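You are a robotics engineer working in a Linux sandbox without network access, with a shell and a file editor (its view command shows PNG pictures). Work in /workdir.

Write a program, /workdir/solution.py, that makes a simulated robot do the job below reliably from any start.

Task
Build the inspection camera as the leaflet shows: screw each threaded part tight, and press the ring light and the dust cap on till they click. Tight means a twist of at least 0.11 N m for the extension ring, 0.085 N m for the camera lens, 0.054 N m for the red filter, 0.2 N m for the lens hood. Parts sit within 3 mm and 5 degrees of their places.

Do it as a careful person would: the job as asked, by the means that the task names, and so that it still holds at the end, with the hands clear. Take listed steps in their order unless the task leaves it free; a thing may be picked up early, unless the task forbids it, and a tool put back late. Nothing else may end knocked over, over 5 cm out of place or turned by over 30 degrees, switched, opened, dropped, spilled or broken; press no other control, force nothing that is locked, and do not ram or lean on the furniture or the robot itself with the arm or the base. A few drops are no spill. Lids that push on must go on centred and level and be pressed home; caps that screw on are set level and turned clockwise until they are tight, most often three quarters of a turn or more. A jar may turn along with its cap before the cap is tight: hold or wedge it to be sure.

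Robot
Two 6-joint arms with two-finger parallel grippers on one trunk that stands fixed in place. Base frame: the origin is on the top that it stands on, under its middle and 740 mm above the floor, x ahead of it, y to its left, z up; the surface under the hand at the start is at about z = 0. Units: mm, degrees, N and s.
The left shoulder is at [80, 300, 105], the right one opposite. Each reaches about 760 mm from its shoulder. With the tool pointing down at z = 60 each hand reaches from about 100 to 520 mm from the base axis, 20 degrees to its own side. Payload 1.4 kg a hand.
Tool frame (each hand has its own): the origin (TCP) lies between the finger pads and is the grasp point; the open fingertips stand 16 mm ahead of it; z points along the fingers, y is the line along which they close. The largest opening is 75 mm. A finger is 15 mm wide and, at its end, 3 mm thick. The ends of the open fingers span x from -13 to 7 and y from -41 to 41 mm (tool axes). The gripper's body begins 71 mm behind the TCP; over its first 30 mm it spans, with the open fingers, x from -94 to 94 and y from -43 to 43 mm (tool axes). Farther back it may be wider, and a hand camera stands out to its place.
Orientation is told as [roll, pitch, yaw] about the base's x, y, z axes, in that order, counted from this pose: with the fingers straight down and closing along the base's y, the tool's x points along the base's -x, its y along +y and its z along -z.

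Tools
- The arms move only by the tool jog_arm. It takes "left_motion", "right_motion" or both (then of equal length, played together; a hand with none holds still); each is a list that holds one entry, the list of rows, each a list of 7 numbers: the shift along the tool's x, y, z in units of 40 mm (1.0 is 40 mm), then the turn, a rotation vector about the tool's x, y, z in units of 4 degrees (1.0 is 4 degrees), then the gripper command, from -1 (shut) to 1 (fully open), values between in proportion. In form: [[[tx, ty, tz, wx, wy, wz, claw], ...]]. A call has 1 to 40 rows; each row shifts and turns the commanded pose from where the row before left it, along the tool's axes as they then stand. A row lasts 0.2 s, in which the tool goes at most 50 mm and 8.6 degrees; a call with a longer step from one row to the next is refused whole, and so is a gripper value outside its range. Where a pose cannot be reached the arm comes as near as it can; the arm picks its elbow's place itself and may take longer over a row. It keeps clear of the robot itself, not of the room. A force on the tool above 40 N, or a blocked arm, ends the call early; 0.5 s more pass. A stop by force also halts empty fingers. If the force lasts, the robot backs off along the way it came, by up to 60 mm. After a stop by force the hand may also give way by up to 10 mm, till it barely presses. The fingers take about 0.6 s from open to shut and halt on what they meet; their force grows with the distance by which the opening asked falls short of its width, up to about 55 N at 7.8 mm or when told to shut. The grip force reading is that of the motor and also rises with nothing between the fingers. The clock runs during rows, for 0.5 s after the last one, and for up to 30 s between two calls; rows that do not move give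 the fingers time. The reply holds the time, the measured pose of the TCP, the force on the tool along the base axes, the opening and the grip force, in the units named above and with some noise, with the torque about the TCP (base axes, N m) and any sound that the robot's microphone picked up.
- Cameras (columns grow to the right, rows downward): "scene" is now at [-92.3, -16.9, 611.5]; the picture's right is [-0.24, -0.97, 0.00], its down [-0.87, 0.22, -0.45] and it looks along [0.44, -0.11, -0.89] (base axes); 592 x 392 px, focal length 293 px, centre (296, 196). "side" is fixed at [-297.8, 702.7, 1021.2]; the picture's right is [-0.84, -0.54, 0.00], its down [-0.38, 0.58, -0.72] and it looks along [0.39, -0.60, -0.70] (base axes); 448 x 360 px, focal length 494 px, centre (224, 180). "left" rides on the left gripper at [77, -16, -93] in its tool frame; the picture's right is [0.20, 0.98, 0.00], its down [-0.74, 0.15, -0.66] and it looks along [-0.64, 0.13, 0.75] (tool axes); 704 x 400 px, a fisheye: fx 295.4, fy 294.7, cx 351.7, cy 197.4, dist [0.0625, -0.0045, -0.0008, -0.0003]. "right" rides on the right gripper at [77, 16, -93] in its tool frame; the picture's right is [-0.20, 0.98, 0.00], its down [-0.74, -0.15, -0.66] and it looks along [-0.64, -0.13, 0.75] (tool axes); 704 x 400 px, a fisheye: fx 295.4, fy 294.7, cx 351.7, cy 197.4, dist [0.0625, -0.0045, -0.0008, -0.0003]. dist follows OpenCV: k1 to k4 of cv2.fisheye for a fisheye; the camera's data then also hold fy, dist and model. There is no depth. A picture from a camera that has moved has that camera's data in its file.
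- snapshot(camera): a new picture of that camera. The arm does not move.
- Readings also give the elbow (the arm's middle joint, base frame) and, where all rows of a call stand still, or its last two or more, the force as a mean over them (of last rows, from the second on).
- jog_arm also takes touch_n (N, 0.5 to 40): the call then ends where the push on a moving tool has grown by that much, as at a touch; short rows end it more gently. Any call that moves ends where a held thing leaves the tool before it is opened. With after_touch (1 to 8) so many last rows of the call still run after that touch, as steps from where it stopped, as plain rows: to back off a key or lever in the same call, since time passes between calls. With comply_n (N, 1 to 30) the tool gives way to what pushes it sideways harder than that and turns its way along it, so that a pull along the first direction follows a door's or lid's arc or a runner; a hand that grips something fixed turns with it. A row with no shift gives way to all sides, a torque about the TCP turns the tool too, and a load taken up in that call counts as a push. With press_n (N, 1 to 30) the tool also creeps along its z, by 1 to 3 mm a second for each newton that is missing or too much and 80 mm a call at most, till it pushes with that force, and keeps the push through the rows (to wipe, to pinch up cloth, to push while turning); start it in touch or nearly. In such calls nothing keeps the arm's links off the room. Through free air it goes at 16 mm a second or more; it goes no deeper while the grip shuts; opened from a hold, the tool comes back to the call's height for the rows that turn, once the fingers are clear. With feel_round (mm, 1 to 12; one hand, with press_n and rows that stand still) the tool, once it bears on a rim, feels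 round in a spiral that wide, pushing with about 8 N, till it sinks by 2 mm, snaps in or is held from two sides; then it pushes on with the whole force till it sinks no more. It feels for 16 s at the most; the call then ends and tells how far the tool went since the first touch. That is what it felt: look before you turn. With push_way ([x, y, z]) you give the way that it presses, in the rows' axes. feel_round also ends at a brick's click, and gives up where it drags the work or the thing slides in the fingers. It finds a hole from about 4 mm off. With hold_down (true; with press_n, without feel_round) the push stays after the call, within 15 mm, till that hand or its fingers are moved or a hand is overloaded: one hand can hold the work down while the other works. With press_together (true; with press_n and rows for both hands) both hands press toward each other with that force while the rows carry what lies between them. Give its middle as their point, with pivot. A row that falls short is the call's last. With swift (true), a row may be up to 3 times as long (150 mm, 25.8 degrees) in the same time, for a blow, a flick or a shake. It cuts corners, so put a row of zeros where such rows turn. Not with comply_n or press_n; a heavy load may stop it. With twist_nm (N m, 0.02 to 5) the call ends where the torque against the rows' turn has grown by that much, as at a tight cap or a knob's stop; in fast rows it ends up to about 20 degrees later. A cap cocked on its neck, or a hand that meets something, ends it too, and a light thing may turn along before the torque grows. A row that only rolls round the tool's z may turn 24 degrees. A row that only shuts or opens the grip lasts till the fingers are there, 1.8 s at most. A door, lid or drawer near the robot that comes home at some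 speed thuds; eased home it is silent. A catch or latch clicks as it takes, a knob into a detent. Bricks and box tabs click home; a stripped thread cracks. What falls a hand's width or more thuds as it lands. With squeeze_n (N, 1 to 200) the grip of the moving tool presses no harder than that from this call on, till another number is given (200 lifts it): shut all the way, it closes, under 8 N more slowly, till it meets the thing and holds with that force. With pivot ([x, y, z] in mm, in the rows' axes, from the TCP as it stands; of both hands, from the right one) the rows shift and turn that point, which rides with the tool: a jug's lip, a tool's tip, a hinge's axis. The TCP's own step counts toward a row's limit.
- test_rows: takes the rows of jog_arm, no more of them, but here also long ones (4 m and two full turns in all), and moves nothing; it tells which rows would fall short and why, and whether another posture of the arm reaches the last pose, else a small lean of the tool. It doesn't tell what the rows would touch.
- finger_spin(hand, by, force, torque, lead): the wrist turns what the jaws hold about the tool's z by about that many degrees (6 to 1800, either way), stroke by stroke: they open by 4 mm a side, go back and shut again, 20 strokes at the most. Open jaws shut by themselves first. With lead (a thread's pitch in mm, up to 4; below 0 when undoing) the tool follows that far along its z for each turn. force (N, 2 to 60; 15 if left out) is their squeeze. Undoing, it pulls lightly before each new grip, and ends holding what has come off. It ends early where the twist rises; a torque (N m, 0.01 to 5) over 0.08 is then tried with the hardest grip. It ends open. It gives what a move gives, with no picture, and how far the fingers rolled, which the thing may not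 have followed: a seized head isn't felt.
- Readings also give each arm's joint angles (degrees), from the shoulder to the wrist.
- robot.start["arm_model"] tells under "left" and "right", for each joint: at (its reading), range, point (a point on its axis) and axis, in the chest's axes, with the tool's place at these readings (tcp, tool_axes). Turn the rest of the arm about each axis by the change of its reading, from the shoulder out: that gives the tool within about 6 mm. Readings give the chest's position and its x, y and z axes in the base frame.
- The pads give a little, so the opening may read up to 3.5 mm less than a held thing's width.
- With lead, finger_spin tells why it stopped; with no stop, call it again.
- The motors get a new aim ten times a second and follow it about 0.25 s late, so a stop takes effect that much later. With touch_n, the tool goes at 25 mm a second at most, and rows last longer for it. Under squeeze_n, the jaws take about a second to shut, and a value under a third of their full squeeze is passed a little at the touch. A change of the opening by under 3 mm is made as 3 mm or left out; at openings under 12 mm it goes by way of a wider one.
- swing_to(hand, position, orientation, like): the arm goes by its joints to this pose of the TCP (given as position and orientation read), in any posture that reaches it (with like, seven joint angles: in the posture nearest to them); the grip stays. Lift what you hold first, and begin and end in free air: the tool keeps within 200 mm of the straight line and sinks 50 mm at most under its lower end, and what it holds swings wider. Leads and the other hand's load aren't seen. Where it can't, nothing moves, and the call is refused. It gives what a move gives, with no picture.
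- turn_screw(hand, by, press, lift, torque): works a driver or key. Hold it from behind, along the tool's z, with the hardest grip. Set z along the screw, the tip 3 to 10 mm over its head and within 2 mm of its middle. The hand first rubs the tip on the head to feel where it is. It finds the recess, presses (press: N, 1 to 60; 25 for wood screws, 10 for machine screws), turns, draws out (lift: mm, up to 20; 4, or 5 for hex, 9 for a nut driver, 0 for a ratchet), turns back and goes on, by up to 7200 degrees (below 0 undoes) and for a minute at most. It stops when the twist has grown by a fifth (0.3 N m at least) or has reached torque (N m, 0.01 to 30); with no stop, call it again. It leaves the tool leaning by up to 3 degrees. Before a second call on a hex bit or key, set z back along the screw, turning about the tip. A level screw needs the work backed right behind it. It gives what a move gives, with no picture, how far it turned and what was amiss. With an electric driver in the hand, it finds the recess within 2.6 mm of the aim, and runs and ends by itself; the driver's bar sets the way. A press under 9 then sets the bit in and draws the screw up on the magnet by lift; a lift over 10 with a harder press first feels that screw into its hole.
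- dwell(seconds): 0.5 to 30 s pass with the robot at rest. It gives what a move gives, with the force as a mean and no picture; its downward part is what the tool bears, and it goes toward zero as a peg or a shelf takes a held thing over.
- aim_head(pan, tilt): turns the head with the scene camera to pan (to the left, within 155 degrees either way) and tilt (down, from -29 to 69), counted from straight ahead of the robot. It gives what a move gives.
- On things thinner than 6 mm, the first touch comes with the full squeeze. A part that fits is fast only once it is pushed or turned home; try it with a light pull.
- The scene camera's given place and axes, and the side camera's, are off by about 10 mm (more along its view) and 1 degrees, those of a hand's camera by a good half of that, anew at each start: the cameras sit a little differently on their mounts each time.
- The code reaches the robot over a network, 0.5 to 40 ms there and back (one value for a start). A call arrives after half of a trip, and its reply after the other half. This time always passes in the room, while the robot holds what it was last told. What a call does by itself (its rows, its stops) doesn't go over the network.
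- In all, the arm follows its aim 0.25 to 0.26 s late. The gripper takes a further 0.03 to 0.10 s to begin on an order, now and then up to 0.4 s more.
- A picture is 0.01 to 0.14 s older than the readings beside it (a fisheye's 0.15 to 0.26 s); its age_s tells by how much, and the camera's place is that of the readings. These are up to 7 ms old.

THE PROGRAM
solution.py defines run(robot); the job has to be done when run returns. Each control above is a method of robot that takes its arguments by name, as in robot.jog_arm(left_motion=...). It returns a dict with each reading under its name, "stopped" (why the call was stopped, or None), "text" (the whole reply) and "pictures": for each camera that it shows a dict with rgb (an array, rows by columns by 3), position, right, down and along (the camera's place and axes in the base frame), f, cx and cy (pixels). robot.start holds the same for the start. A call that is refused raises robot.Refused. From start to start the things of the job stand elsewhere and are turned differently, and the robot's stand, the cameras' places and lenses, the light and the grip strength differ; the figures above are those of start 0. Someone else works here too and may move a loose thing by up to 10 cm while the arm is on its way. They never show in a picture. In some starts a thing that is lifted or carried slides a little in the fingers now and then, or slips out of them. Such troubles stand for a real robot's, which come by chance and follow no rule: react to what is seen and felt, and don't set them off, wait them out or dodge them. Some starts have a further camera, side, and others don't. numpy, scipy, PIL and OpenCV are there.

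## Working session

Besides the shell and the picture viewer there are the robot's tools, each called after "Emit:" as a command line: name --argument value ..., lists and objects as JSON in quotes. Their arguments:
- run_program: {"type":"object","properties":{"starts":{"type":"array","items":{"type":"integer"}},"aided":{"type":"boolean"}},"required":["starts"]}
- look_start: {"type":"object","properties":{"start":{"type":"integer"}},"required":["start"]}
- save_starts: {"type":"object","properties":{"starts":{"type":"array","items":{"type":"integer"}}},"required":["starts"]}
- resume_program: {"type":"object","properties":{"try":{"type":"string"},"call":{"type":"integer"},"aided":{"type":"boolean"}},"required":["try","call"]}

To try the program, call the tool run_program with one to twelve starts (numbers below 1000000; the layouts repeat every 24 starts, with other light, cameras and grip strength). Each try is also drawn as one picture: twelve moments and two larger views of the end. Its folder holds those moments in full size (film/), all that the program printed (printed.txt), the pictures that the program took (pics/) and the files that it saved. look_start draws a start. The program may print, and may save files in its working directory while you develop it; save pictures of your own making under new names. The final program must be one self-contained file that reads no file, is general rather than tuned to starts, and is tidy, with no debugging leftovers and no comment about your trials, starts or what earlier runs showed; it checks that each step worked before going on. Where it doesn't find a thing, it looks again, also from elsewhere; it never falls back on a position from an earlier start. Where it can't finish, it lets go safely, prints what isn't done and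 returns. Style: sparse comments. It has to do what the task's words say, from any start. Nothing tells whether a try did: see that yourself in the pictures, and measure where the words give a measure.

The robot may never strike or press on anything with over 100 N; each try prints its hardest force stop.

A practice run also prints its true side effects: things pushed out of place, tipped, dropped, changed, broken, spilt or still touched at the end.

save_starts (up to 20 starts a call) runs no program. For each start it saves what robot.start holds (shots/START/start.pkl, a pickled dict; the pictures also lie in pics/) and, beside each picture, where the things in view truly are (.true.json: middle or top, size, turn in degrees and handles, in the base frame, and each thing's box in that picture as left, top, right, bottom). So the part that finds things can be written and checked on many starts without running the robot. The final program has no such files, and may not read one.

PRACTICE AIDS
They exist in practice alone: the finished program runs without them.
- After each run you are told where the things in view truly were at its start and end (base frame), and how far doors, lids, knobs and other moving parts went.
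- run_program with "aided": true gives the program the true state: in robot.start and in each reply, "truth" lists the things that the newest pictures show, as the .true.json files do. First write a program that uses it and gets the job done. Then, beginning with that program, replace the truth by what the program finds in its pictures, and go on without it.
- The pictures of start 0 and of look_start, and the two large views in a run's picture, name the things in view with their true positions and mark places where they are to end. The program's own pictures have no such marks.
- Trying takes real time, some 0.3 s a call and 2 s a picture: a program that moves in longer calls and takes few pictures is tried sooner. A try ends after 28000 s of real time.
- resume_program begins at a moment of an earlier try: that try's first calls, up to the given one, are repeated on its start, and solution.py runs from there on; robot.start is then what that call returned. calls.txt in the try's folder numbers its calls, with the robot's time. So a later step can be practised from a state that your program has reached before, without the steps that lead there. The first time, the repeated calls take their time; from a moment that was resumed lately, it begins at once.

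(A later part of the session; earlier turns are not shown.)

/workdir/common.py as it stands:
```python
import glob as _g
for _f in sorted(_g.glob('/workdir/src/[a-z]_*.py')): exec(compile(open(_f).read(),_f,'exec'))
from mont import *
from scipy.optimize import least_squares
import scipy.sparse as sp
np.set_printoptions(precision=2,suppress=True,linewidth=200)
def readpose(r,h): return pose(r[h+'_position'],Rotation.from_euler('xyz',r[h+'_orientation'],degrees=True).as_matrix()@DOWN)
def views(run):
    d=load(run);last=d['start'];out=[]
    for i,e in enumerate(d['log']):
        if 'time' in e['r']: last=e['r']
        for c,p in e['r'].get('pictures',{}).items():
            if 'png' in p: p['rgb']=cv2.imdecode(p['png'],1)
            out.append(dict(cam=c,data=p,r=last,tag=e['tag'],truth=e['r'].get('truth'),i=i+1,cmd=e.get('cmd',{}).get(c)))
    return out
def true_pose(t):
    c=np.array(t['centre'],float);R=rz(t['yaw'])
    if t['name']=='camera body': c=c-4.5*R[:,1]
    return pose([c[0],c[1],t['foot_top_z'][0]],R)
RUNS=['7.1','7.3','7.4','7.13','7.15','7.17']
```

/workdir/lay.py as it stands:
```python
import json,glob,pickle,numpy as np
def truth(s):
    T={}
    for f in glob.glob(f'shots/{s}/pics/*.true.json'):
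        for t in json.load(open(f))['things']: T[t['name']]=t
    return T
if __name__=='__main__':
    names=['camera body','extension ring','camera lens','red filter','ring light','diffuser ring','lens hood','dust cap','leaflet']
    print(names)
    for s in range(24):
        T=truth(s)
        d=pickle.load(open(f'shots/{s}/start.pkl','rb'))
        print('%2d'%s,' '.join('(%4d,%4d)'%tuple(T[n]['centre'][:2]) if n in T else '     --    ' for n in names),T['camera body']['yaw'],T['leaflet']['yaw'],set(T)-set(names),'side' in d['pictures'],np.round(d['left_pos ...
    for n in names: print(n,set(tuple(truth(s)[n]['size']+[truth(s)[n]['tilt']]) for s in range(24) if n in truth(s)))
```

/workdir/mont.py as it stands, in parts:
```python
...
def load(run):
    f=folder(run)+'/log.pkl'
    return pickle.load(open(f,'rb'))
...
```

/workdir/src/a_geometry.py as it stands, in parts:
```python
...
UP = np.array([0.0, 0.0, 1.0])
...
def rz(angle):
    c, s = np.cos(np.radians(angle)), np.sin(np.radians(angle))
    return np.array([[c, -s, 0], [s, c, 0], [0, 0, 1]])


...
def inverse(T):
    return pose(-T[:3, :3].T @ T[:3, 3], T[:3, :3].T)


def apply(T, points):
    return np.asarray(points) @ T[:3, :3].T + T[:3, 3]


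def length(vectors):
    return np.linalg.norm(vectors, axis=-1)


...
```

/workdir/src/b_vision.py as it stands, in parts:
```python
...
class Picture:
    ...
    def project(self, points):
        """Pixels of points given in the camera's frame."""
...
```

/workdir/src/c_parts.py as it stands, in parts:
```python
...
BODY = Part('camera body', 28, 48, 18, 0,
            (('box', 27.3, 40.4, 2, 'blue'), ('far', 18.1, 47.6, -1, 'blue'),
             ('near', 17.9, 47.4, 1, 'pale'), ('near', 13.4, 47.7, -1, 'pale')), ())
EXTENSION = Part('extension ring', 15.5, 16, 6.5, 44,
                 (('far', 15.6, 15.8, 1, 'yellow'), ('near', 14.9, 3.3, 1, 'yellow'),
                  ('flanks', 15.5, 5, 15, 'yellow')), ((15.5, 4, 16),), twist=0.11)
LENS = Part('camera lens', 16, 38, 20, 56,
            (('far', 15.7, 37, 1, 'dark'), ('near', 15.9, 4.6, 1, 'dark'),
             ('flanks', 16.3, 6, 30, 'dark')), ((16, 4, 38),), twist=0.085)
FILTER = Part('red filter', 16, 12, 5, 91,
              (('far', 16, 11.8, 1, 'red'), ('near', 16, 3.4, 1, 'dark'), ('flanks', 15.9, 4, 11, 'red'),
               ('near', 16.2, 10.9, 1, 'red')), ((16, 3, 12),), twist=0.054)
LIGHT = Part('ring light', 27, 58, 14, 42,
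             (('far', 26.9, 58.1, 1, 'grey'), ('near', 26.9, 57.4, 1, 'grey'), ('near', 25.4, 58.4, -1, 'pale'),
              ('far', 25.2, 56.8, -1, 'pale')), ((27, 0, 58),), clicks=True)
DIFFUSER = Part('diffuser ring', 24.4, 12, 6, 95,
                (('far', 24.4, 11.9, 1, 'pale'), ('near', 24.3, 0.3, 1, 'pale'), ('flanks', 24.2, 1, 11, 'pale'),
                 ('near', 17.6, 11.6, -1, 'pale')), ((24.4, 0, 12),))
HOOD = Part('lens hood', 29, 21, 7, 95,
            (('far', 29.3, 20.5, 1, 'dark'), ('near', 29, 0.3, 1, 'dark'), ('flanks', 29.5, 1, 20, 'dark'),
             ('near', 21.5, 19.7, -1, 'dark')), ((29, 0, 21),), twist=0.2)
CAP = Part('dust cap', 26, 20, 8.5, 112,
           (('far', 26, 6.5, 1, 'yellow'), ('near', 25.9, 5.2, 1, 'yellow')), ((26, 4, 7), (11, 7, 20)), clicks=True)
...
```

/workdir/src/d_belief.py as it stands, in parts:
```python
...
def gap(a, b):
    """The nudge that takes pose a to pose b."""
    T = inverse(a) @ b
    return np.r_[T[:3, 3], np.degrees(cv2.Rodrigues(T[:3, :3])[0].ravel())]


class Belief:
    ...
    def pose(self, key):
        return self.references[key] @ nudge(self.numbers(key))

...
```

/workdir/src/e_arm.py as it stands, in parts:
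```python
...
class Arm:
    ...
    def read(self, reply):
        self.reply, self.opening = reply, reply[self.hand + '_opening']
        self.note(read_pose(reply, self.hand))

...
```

View /workdir/v/a.png

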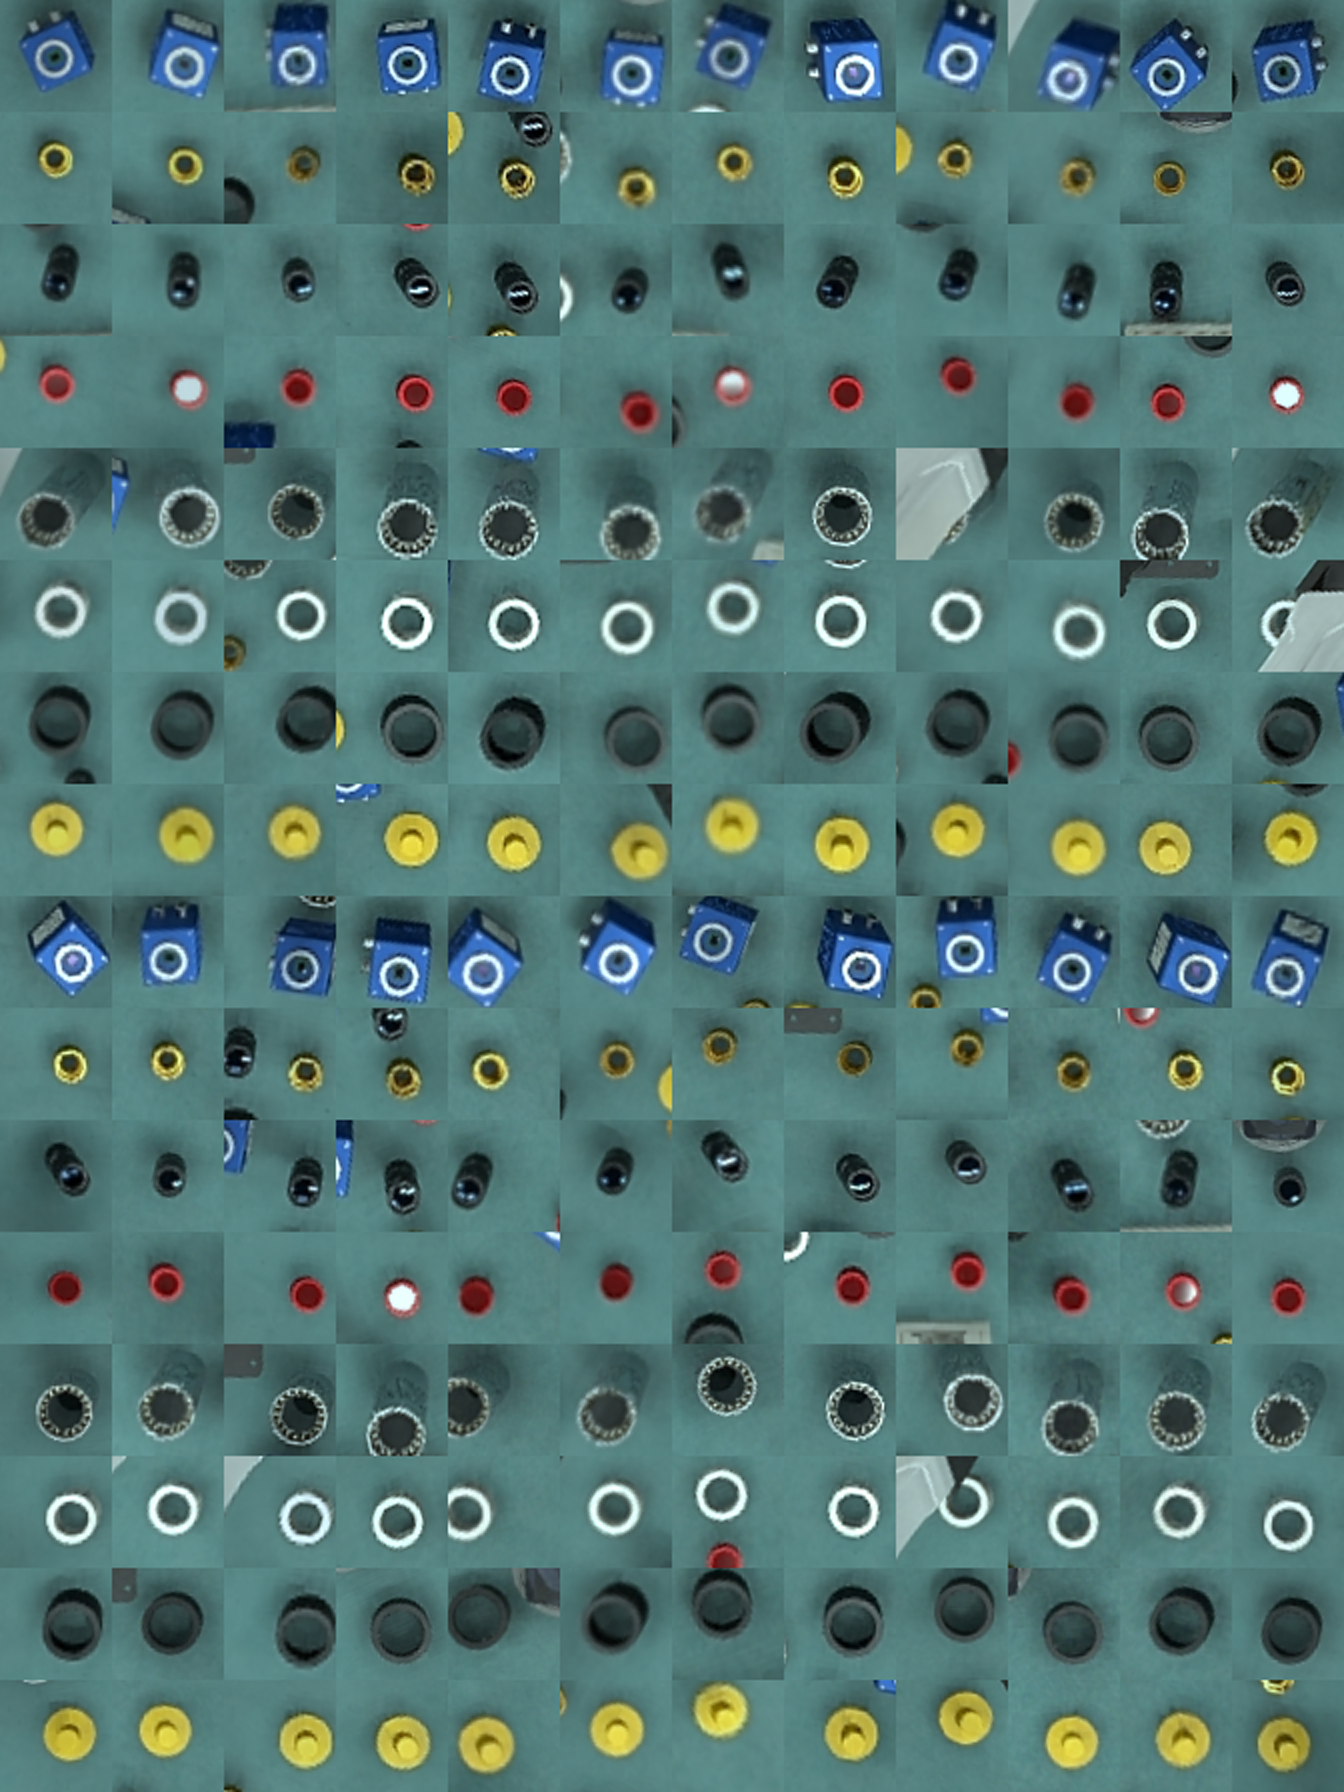

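```bash
cd /workdir && cat > src/d_spotting.py <<'EOF'

# ---------------------------------------------------------------- spotting things on the mat

TABLE = np.stack(np.meshgrid(np.arange(-110, 570, 2.0), np.arange(-580, 580, 2.0), 0.0, indexing='ij'), -1)[:, :, 0]
# Seen from above at a height, each part is a set of rings: (inner radius, outer radius, colour).
RINGS = {BODY: (45, (21, 26, 'blue'), (14, 17, 'grey')),
         CAP: (7, (0, 23, 'yellow'), (31, 37, 'mat')),
         EXTENSION: (10, (11, 15, 'yellow'), (22, 28, 'mat')),
         FILTER: (9, (12, 15, 'red'), (22, 28, 'mat')),
         DIFFUSER: (10, (18, 23, 'white'), (0, 10, 'mat'), (32, 38, 'mat')),
         LIGHT: (57, (0, 14, 'dark'), (20, 26, 'grey'), (31, 37, 'mat')),
         HOOD: (15, (23, 28, 'dark'), (0, 10, 'mat'), (38, 44, 'mat')),
         LENS: (20, (7, 14, 'dark'), (29, 35, 'mat'))}


def colour_maps(picture):
    rgb = cv2.GaussianBlur(picture.rgb, (0, 0), 0.5) + 4
    red, blue = rgb[..., 0] / rgb[..., 1], rgb[..., 2] / rgb[..., 1]
    teal = (np.abs(red - 0.72) < 0.14) & (np.abs(blue - 0.97) < 0.14)
    rgb = rgb / (np.median(rgb[teal], 0) if teal.any() else 255)
    red, light, blue = rgb[..., 0] / rgb[..., 1], rgb[..., 1], rgb[..., 2] / rgb[..., 1]

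    def ramp(values, start, end):
        return np.clip((values - start) / (end - start), 0, 1).astype(np.float32)

    plain = ramp(np.abs(blue - 1), 0.3, 0.17)
    mat = ramp(np.abs(red - 1), 0.22, 0.12) * plain * ramp(light, 0.25, 0.4)
    grey = ramp(red, 1.08, 1.2) * ramp(red, 1.8, 1.6) * plain
    return {'mat': mat, 'dark': ramp(light, 0.85, 0.6) * (1 - mat) * ramp(red, 2.0, 1.7) * ramp(blue, 2.0, 1.5),
            'grey': grey * ramp(light, 0.45, 0.7), 'white': grey * ramp(light, 1.0, 1.3),
            'yellow': ramp(blue, 0.8, 0.6) * ramp(red, 1.2, 1.4), 'blue': ramp(blue, 1.2, 1.45),
            'red': ramp(red, 1.6, 2.2) * ramp(blue, 0.65, 0.85)}


def from_above(colour, picture, camera, height):
    pixels = picture.project(apply(inverse(camera), TABLE + height * UP)).astype(np.float32)
    return cv2.remap(colour * picture.usable, pixels, None, cv2.INTER_LINEAR)


def share(plan, kernel):
    return np.maximum(cv2.filter2D(plan, -1, (kernel / kernel.sum()).astype(np.float32)), 0)


def spot(colours, picture, camera, part, allowed):
    """How well the best match on the table looks like part, and where it is."""
    height, *rings = RINGS[part]
    radius, score = 2 * np.hypot(*np.mgrid[-22:23, -22:23]), allowed
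    for inner, outer, colour in rings:
        score = score * share(from_above(colours[colour], picture, camera, height), (radius >= inner) & (radius <= outer))
    return score.max(), TABLE[np.unravel_index(score.argmax(), score.shape)]


def paint_out(colours, picture, T, radius, height):
    rim = np.array([rz(angle) @ [radius, 0, z] for angle in range(0, 360, 20) for z in (0, height)])
    if apply(T, rim)[:, 2].min() > 10:
        hull = cv2.convexHull(np.rint(picture.project(apply(T, rim))).astype(np.int32))
        for name, colour in colours.items():
            cv2.fillConvexPoly(colour, hull, float(name == 'mat'))


def spot_leaflet(colours, picture, camera):
    """The middle of the leaflet's lower edge, with x pointing away from the robot."""
    mat, paper = (from_above(colours[name], picture, camera, 0) for name in ('mat', 'grey'))
    offsets, matches = 2.0 * np.moveaxis(np.mgrid[-50:51, -120:121], 0, -1), []
    for yaw in range(-16, 17, 2):
        x, y = np.moveaxis(offsets @ rz(yaw)[:2, :2], -1, 0)
        score = (share(mat, (np.abs(x + 10) < 10) & (np.abs(y) < 210)) * (TABLE[..., 0] > 340)
                 * share(paper, (np.abs(x - 10) < 10) & (np.abs(y) < 215)))
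        matches.append((score.max(), pose(TABLE[np.unravel_index(score.argmax(), score.shape)], rz(yaw))))
    return max(matches, key=lambda match: match[0])

EOF
cat > t_spot.py <<'EOF'
from common import *
from lay import truth
import time
S=[]
def test(p,T,tag):
    t0=time.time();C=colour_maps(p);sc,L=spot_leaflet(C,p,p.given);t=T['leaflet'];TL=pose([*t['centre'][:2],0],rz(t['yaw']+90))@pose([-96,0,0])
    out='%s L %.2f %s'%(tag,sc,gap(TL,L)[[0,1,5]].round())
    allowed=np.float32(~((apply(inverse(L),TABLE)[...,0]>0)&(abs(apply(inverse(L),TABLE)[...,1])<260)));row=[]
    for part in RINGS:
        s,xy=spot(C,p,p.given,part,allowed);c=true_pose(T[part.name])[:3,3]
        s2,_=spot(C,p,p.given,part,allowed*(length(TABLE-c)>45))
        if s>.2: paint_out(C,p,inverse(p.given)@pose(xy),part.radius*(1.4 if part is BODY else 1)+3,part.height)
        e=length(xy-c);row.append((s,s2,e))
        if e>28 or s<.4 or s2>.25: out+=' | %s %.2f/%.2f e%.0f'%(part.name,s,s2,e)
    S.append(row);print(out)
for s in range(24):
    d=pickle.load(open(f'shots/{s}/start.pkl','rb'));test(Picture(d['pictures']['scene']),truth(s),s)
for r in RUNS:
    v=[v for v in views(r) if v['cam']=='scene'][0];test(Picture(v['data']),truth(int(r[2:])),r)
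S=np.array(S);print(np.percentile(S[...,0],[10,50],axis=0),np.percentile(S[...,1],[50,100],axis=0),np.median(S[...,2],0))
EOF
export OMP_NUM_THREADS=1; time python3 t_spot.py
```

```text
0 L 0.93 [-13.   2.   1.] | dust cap 1.00/0.46 e11 | ring light 0.84/0.36 e11 | lens hood 0.86/0.30 e11 | camera lens 0.76/0.70 e14
1 L 0.94 [-1. 18.  0.] | dust cap 0.95/0.50 e17 | ring light 0.95/0.31 e15 | lens hood 0.95/0.37 e14 | camera lens 0.80/0.80 e16
2 L 0.86 [-12.  15.   0.] | dust cap 0.97/0.29 e16 | ring light 0.38/0.38 e90 | lens hood 0.73/0.36 e32 | camera lens 0.77/0.77 e17
3 L 0.96 [ 4. 22.  0.] | dust cap 0.99/0.52 e17 | ring light 0.71/0.30 e17 | lens hood 0.74/0.33 e19 | camera lens 0.80/0.80 e615
4 L 0.93 [ 7. 14.  0.] | camera body 0.90/0.25 e9 | dust cap 0.99/0.47 e10 | ring light 0.72/0.31 e7 | lens hood 0.89/0.32 e9 | camera lens 0.78/0.78 e344
5 L 0.93 [15. 21.  0.] | dust cap 0.90/0.56 e27 | red filter 0.65/0.26 e28 | ring light 0.82/0.31 e18 | lens hood 0.82/0.40 e19 | camera lens 0.83/0.79 e14
6 L 0.92 [-15.   1.  -1.] | dust cap 0.92/0.51 e15 | diffuser ring 0.88/0.25 e13 | ring light 0.91/0.35 e18 | lens hood 0.75/0.32 e15 | camera lens 0.73/0.73 e253
7 L 0.92 [ 8. -6.  0.] | dust cap 0.97/0.56 e5 | ring light 0.45/0.27 e6 | lens hood 0.95/0.37 e7 | camera lens 0.86/0.76 e4
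8 L 0.92 [-6.  5.  2.] | dust cap 0.99/0.46 e11 | diffuser ring 0.92/0.26 e8 | ring light 0.35/0.35 e195 | lens hood 0.83/0.36 e10 | camera lens 0.83/0.71 e17
9 L 0.94 [ 9. 14. -2.] | dust cap 0.96/0.41 e15 | ring light 0.61/0.35 e15 | lens hood 0.79/0.37 e15 | camera lens 0.78/0.78 e349
10 L 0.91 [10. -8. -1.] | dust cap 0.99/0.36 e14 | ring light 0.72/0.30 e9 | lens hood 0.78/0.37 e13 | camera lens 0.72/0.67 e12
11 L 0.91 [-2. -1.  0.] | dust cap 0.98/0.46 e2 | diffuser ring 0.23/0.21 e42 | ring light 0.68/0.32 e4 | lens hood 0.93/0.31 e1 | camera lens 0.81/0.77 e8
12 L 0.92 [-6. 13.  2.] | dust cap 1.00/0.43 e12 | ring light 0.54/0.31 e11 | lens hood 0.91/0.32 e15 | camera lens 0.77/0.71 e13
13 L 0.90 [-11.   1.   0.] | dust cap 1.00/0.50 e6 | ring light 0.88/0.35 e11 | lens hood 0.86/0.35 e6 | camera lens 0.81/0.81 e1
14 L 0.90 [10. 23. -1.] | dust cap 0.99/0.42 e25 | ring light 0.36/0.32 e26 | lens hood 0.85/0.37 e25 | camera lens 0.82/0.68 e23
15 L 0.79 [14.  7.  0.] | dust cap 0.97/0.50 e13 | ring light 0.54/0.29 e7 | lens hood 0.89/0.40 e9 | camera lens 0.75/0.71 e15
16 L 0.92 [  7. -45.  -2.] | dust cap 0.94/0.48 e20 | red filter 0.92/0.27 e29 | diffuser ring 0.85/0.34 e39 | ring light 0.64/0.29 e33 | lens hood 0.93/0.35 e27 | camera lens 0.88/0.74 e31
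17 L 0.93 [-7. -3.  0.] | dust cap 0.99/0.42 e7 | ring light 0.86/0.33 e7 | lens hood 0.87/0.36 e10 | camera lens 0.80/0.80 e608
18 L 0.91 [-22.  -6.  -1.] | dust cap 0.93/0.41 e25 | ring light 0.60/0.30 e27 | lens hood 0.91/0.35 e23 | camera lens 0.85/0.85 e220
19 L 0.93 [-5. 10. -2.] | dust cap 0.98/0.34 e12 | diffuser ring 0.92/0.26 e15 | ring light 0.48/0.34 e16 | lens hood 0.81/0.35 e14 | camera lens 0.74/0.74 e410
20 L 0.92 [-20.  14.  -1.] | dust cap 1.00/0.46 e23 | diffuser ring 0.57/0.28 e18 | ring light 0.93/0.31 e21 | lens hood 0.93/0.36 e19 | camera lens 0.72/0.72 e441
21 L 0.92 [4. 7. 0.] | dust cap 1.00/0.44 e9 | ring light 0.81/0.31 e9 | lens hood 0.86/0.36 e11 | camera lens 0.70/0.70 e594
22 L 0.93 [ 2.  2. -2.] | dust cap 0.96/0.49 e6 | ring light 0.86/0.29 e3 | lens hood 0.89/0.34 e5 | camera lens 0.84/0.76 e4
23 L 0.95 [ 9. -4.  0.] | dust cap 0.98/0.40 e11 | ring light 0.84/0.32 e4 | lens hood 0.90/0.36 e5 | camera lens 0.85/0.83 e10
7.1 L 0.93 [ 0. 14.  0.] | dust cap 0.93/0.47 e17 | ring light 0.95/0.31 e15 | lens hood 0.95/0.31 e14 | camera lens 0.75/0.71 e16
7.3 L 0.96 [ 4. 22.  0.] | dust cap 0.99/0.44 e17 | ring light 0.65/0.31 e17 | lens hood 0.73/0.33 e19 | camera lens 0.71/0.71 e712
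7.4 L 0.92 [ 3. 14.  0.] | dust cap 0.99/0.45 e9 | ring light 0.66/0.31 e8 | lens hood 0.86/0.36 e10 | camera lens 0.98/0.98 e783
7.13 L 0.90 [-13.  -4.   0.] | dust cap 0.99/0.48 e7 | ring light 0.91/0.34 e11 | lens hood 0.86/0.31 e6 | camera lens 0.79/0.69 e1
7.15 L 0.80 [18.  9.  0.] | dust cap 0.97/0.50 e13 | ring light 0.56/0.30 e11 | lens hood 0.80/0.35 e9 | camera lens 0.81/0.81 e687
7.17 L 0.92 [-7. -7.  0.] | dust cap 0.99/0.39 e8 | ring light 0.92/0.31 e9 | lens hood 0.90/0.38 e10 | camera lens 0.95/0.95 e521
[[0.76 0.93 0.73 0.57 0.84 0.44 0.75 0.72]
 [0.87 0.98 0.86 0.92 0.92 0.71 0.86 0.8 ]] [[0.19 0.46 0.13 0.01 0.21 0.31 0.36 0.76]
 [0.25 0.56 0.21 0.27 0.34 0.38 0.4  0.98]] [12.75 12.45 12.66 12.37 12.41 11.29 11.97 20.04]
real	0m56.564s
user	0m53.980s
sys	0m3.716s
```

```bash
cd /workdir && python3 - <<'EOF'
s=open('src/d_spotting.py').read()
a=s.index("# Seen from above");b=s.index("def colour_maps")
s=s[:a]+'''# Each part from above: a height, the radius at which bare mat lies round it, and rings (inner, outer, colour).
RINGS = {BODY: (45, None, (21, 26, 'blue'), (14, 17, 'grey')),
         CAP: (7, 34, (0, 23, 'yellow')),
         EXTENSION: (10, 25, (11, 15, 'yellow')),
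         FILTER: (9, 25, (12, 15, 'red')),
         DIFFUSER: (10, 34, (18, 23, 'white'), (0, 10, 'mat')),
         LIGHT: (57, 34, (0, 14, 'dim'), (20, 26, 'grey')),
         HOOD: (15, 40, (23, 28, 'dark'), (0, 10, 'mat')),
         LENS: (20, 35, (7, 14, 'dark'))}


'''+s[b:]
s=s.replace('''    height, *rings = RINGS[part]
    radius, score = 2 * np.hypot(*np.mgrid[-22:23, -22:23]), allowed
''','''    height, bare, *rings = RINGS[part]
    radius, score = 2 * np.hypot(*np.mgrid[-22:23, -22:23]), allowed
    if bare:
        score = score * share(from_above(colours['mat'], picture, camera, height), np.abs(radius - bare) <= 3) ** 3
''')
s=s.replace("'grey': grey * ramp(light, 0.45, 0.7),","'dim': ramp(light, 0.8, 0.55), 'grey': grey * ramp(light, 0.4, 0.65),")
s=s.replace("np.arange(-110, 570, 2.0), np.arange(-580, 580, 2.0)","np.arange(-110, 570, 2.0), np.arange(-570, 500, 2.0)")
s=s.replace("range(-16, 17, 2)","range(-15, 16, 3)")
open('src/d_spotting.py','w').write(s)
s=open('t_spot.py').read()
s=s.replace("s2,_=","s2,x2=").replace("e%.0f'%(part.name,s,s2,e)","e%.0f %s'%(part.name,s,s2,e,x2[:2])").replace("e>28 or s<.4 or s2>.25","e>35 or s<.45 or s2>.3")
s=s.replace(";row=[]",";row=[]\n    allowed*=(length(TABLE)>70)&((abs(TABLE[...,0]-60)>45)|(abs(abs(TABLE[...,1])-300)>110))&(TABLE[...,0]>-60)")
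open('t_spot.py','w').write(s)
EOF
export OMP_NUM_THREADS=1; time python3 t_spot.py | grep -v "\]$" ; python3 t_spot.py | tail -3
```

```text
[[0.76 0.83 0.68 0.38 0.8  0.61 0.68 0.64]
 [0.87 0.96 0.83 0.79 0.91 0.87 0.86 0.77]] [[0.19 0.46 0.01 0.01 0.14 0.3  0.27 0.55]
 [0.25 0.56 0.11 0.12 0.21 0.63 0.33 0.8 ]] [12.75 12.45 11.8  12.37 11.91 13.45 14.01 15.17]
real	0m42.109s
user	0m40.053s
sys	0m3.151s
```

```bash
cd /workdir && export OMP_NUM_THREADS=1; sed -i 's/e>35 or s<.45 or s2>.3/e>35 or s<.4 or s2>.42 and part is not CAP/' t_spot.py; python3 t_spot.py | grep "|" | sed 's/ L [^|]*|/ /'
```

```text
0  camera lens 0.76/0.45 e14 [558. 328.]
1  red filter 0.34/0.06 e19 [258. 296.] | camera lens 0.80/0.60 e16 [ 568. -310.]
2  camera lens 0.77/0.53 e17 [472. 498.]
3  ring light 0.73/0.48 e17 [202. 104.] | camera lens 0.77/0.64 e25 [ 568. -300.]
4  camera lens 0.76/0.55 e17 [562. 338.]
5  red filter 0.27/0.11 e28 [338. 220.] | ring light 0.90/0.63 e18 [122. 118.] | camera lens 0.83/0.57 e14 [568. 458.]
6  ring light 0.90/0.62 e18 [262.  54.] | camera lens 0.54/0.50 e21 [560. 324.]
7  camera lens 0.86/0.58 e4 [568. 330.]
8  ring light 0.21/0.21 e172 [ 208. -186.] | lens hood 0.27/0.27 e59 [ 290. -182.] | camera lens 0.46/0.46 e541 [524. 328.]
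9  ring light 0.95/0.56 e14 [218. -34.] | camera lens 0.67/0.52 e16 [ 564. -416.]
10  ring light 0.75/0.61 e10 [152.  74.] | camera lens 0.57/0.52 e12 [ 568. -334.]
11  diffuser ring 0.11/0.07 e37 [274. 414.] | camera lens 0.82/0.59 e8 [ 568. -312.]
12  camera lens 0.78/0.45 e11 [540. 328.]
13  camera lens 0.81/0.60 e1 [ 568. -310.]
14  camera lens 0.82/0.56 e23 [568. 354.]
15  ring light 0.55/0.55 e325 [106.  68.] | lens hood 0.33/0.33 e584 [ 568. -306.] | camera lens 0.76/0.50 e16 [496. 498.]
16  diffuser ring 0.80/0.20 e37 [ 286. -298.] | camera lens 0.89/0.50 e31 [556. 404.]
17  camera lens 0.78/0.59 e12 [568. 328.]
18  camera lens 0.69/0.65 e19 [474. 388.]
19  ring light 0.93/0.42 e13 [256.  12.] | camera lens 0.72/0.55 e14 [568. 336.]
20  diffuser ring 0.27/0.15 e18 [340. 480.] | ring light 0.92/0.48 e22 [140. -44.] | camera lens 0.72/0.44 e22 [532. 334.]
21  ring light 0.84/0.62 e9 [78. 94.] | camera lens 0.65/0.57 e9 [ 568. -310.]
22  camera lens 0.85/0.54 e4 [568. 334.]
23  camera lens 0.82/0.61 e12 [ 506. -402.]
7.1  red filter 0.38/0.06 e18 [260. 296.] | camera lens 0.75/0.47 e16 [ 426. -486.]
7.3  ring light 0.68/0.47 e17 [200. 104.] | camera lens 0.70/0.49 e20 [ 416. -476.]
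7.4  camera lens 0.75/0.71 e9 [ 342. -570.]
7.13  camera lens 0.79/0.46 e1 [ 420. -488.]
7.15  red filter 0.38/0.02 e14 [278. 134.] | ring light 0.61/0.61 e319 [110.  64.] | lens hood 0.33/0.33 e507 [374. 498.] | camera lens 0.80/0.80 e677 [ 466. -570.]
7.17  camera lens 0.88/0.75 e9 [ 342. -570.]
```

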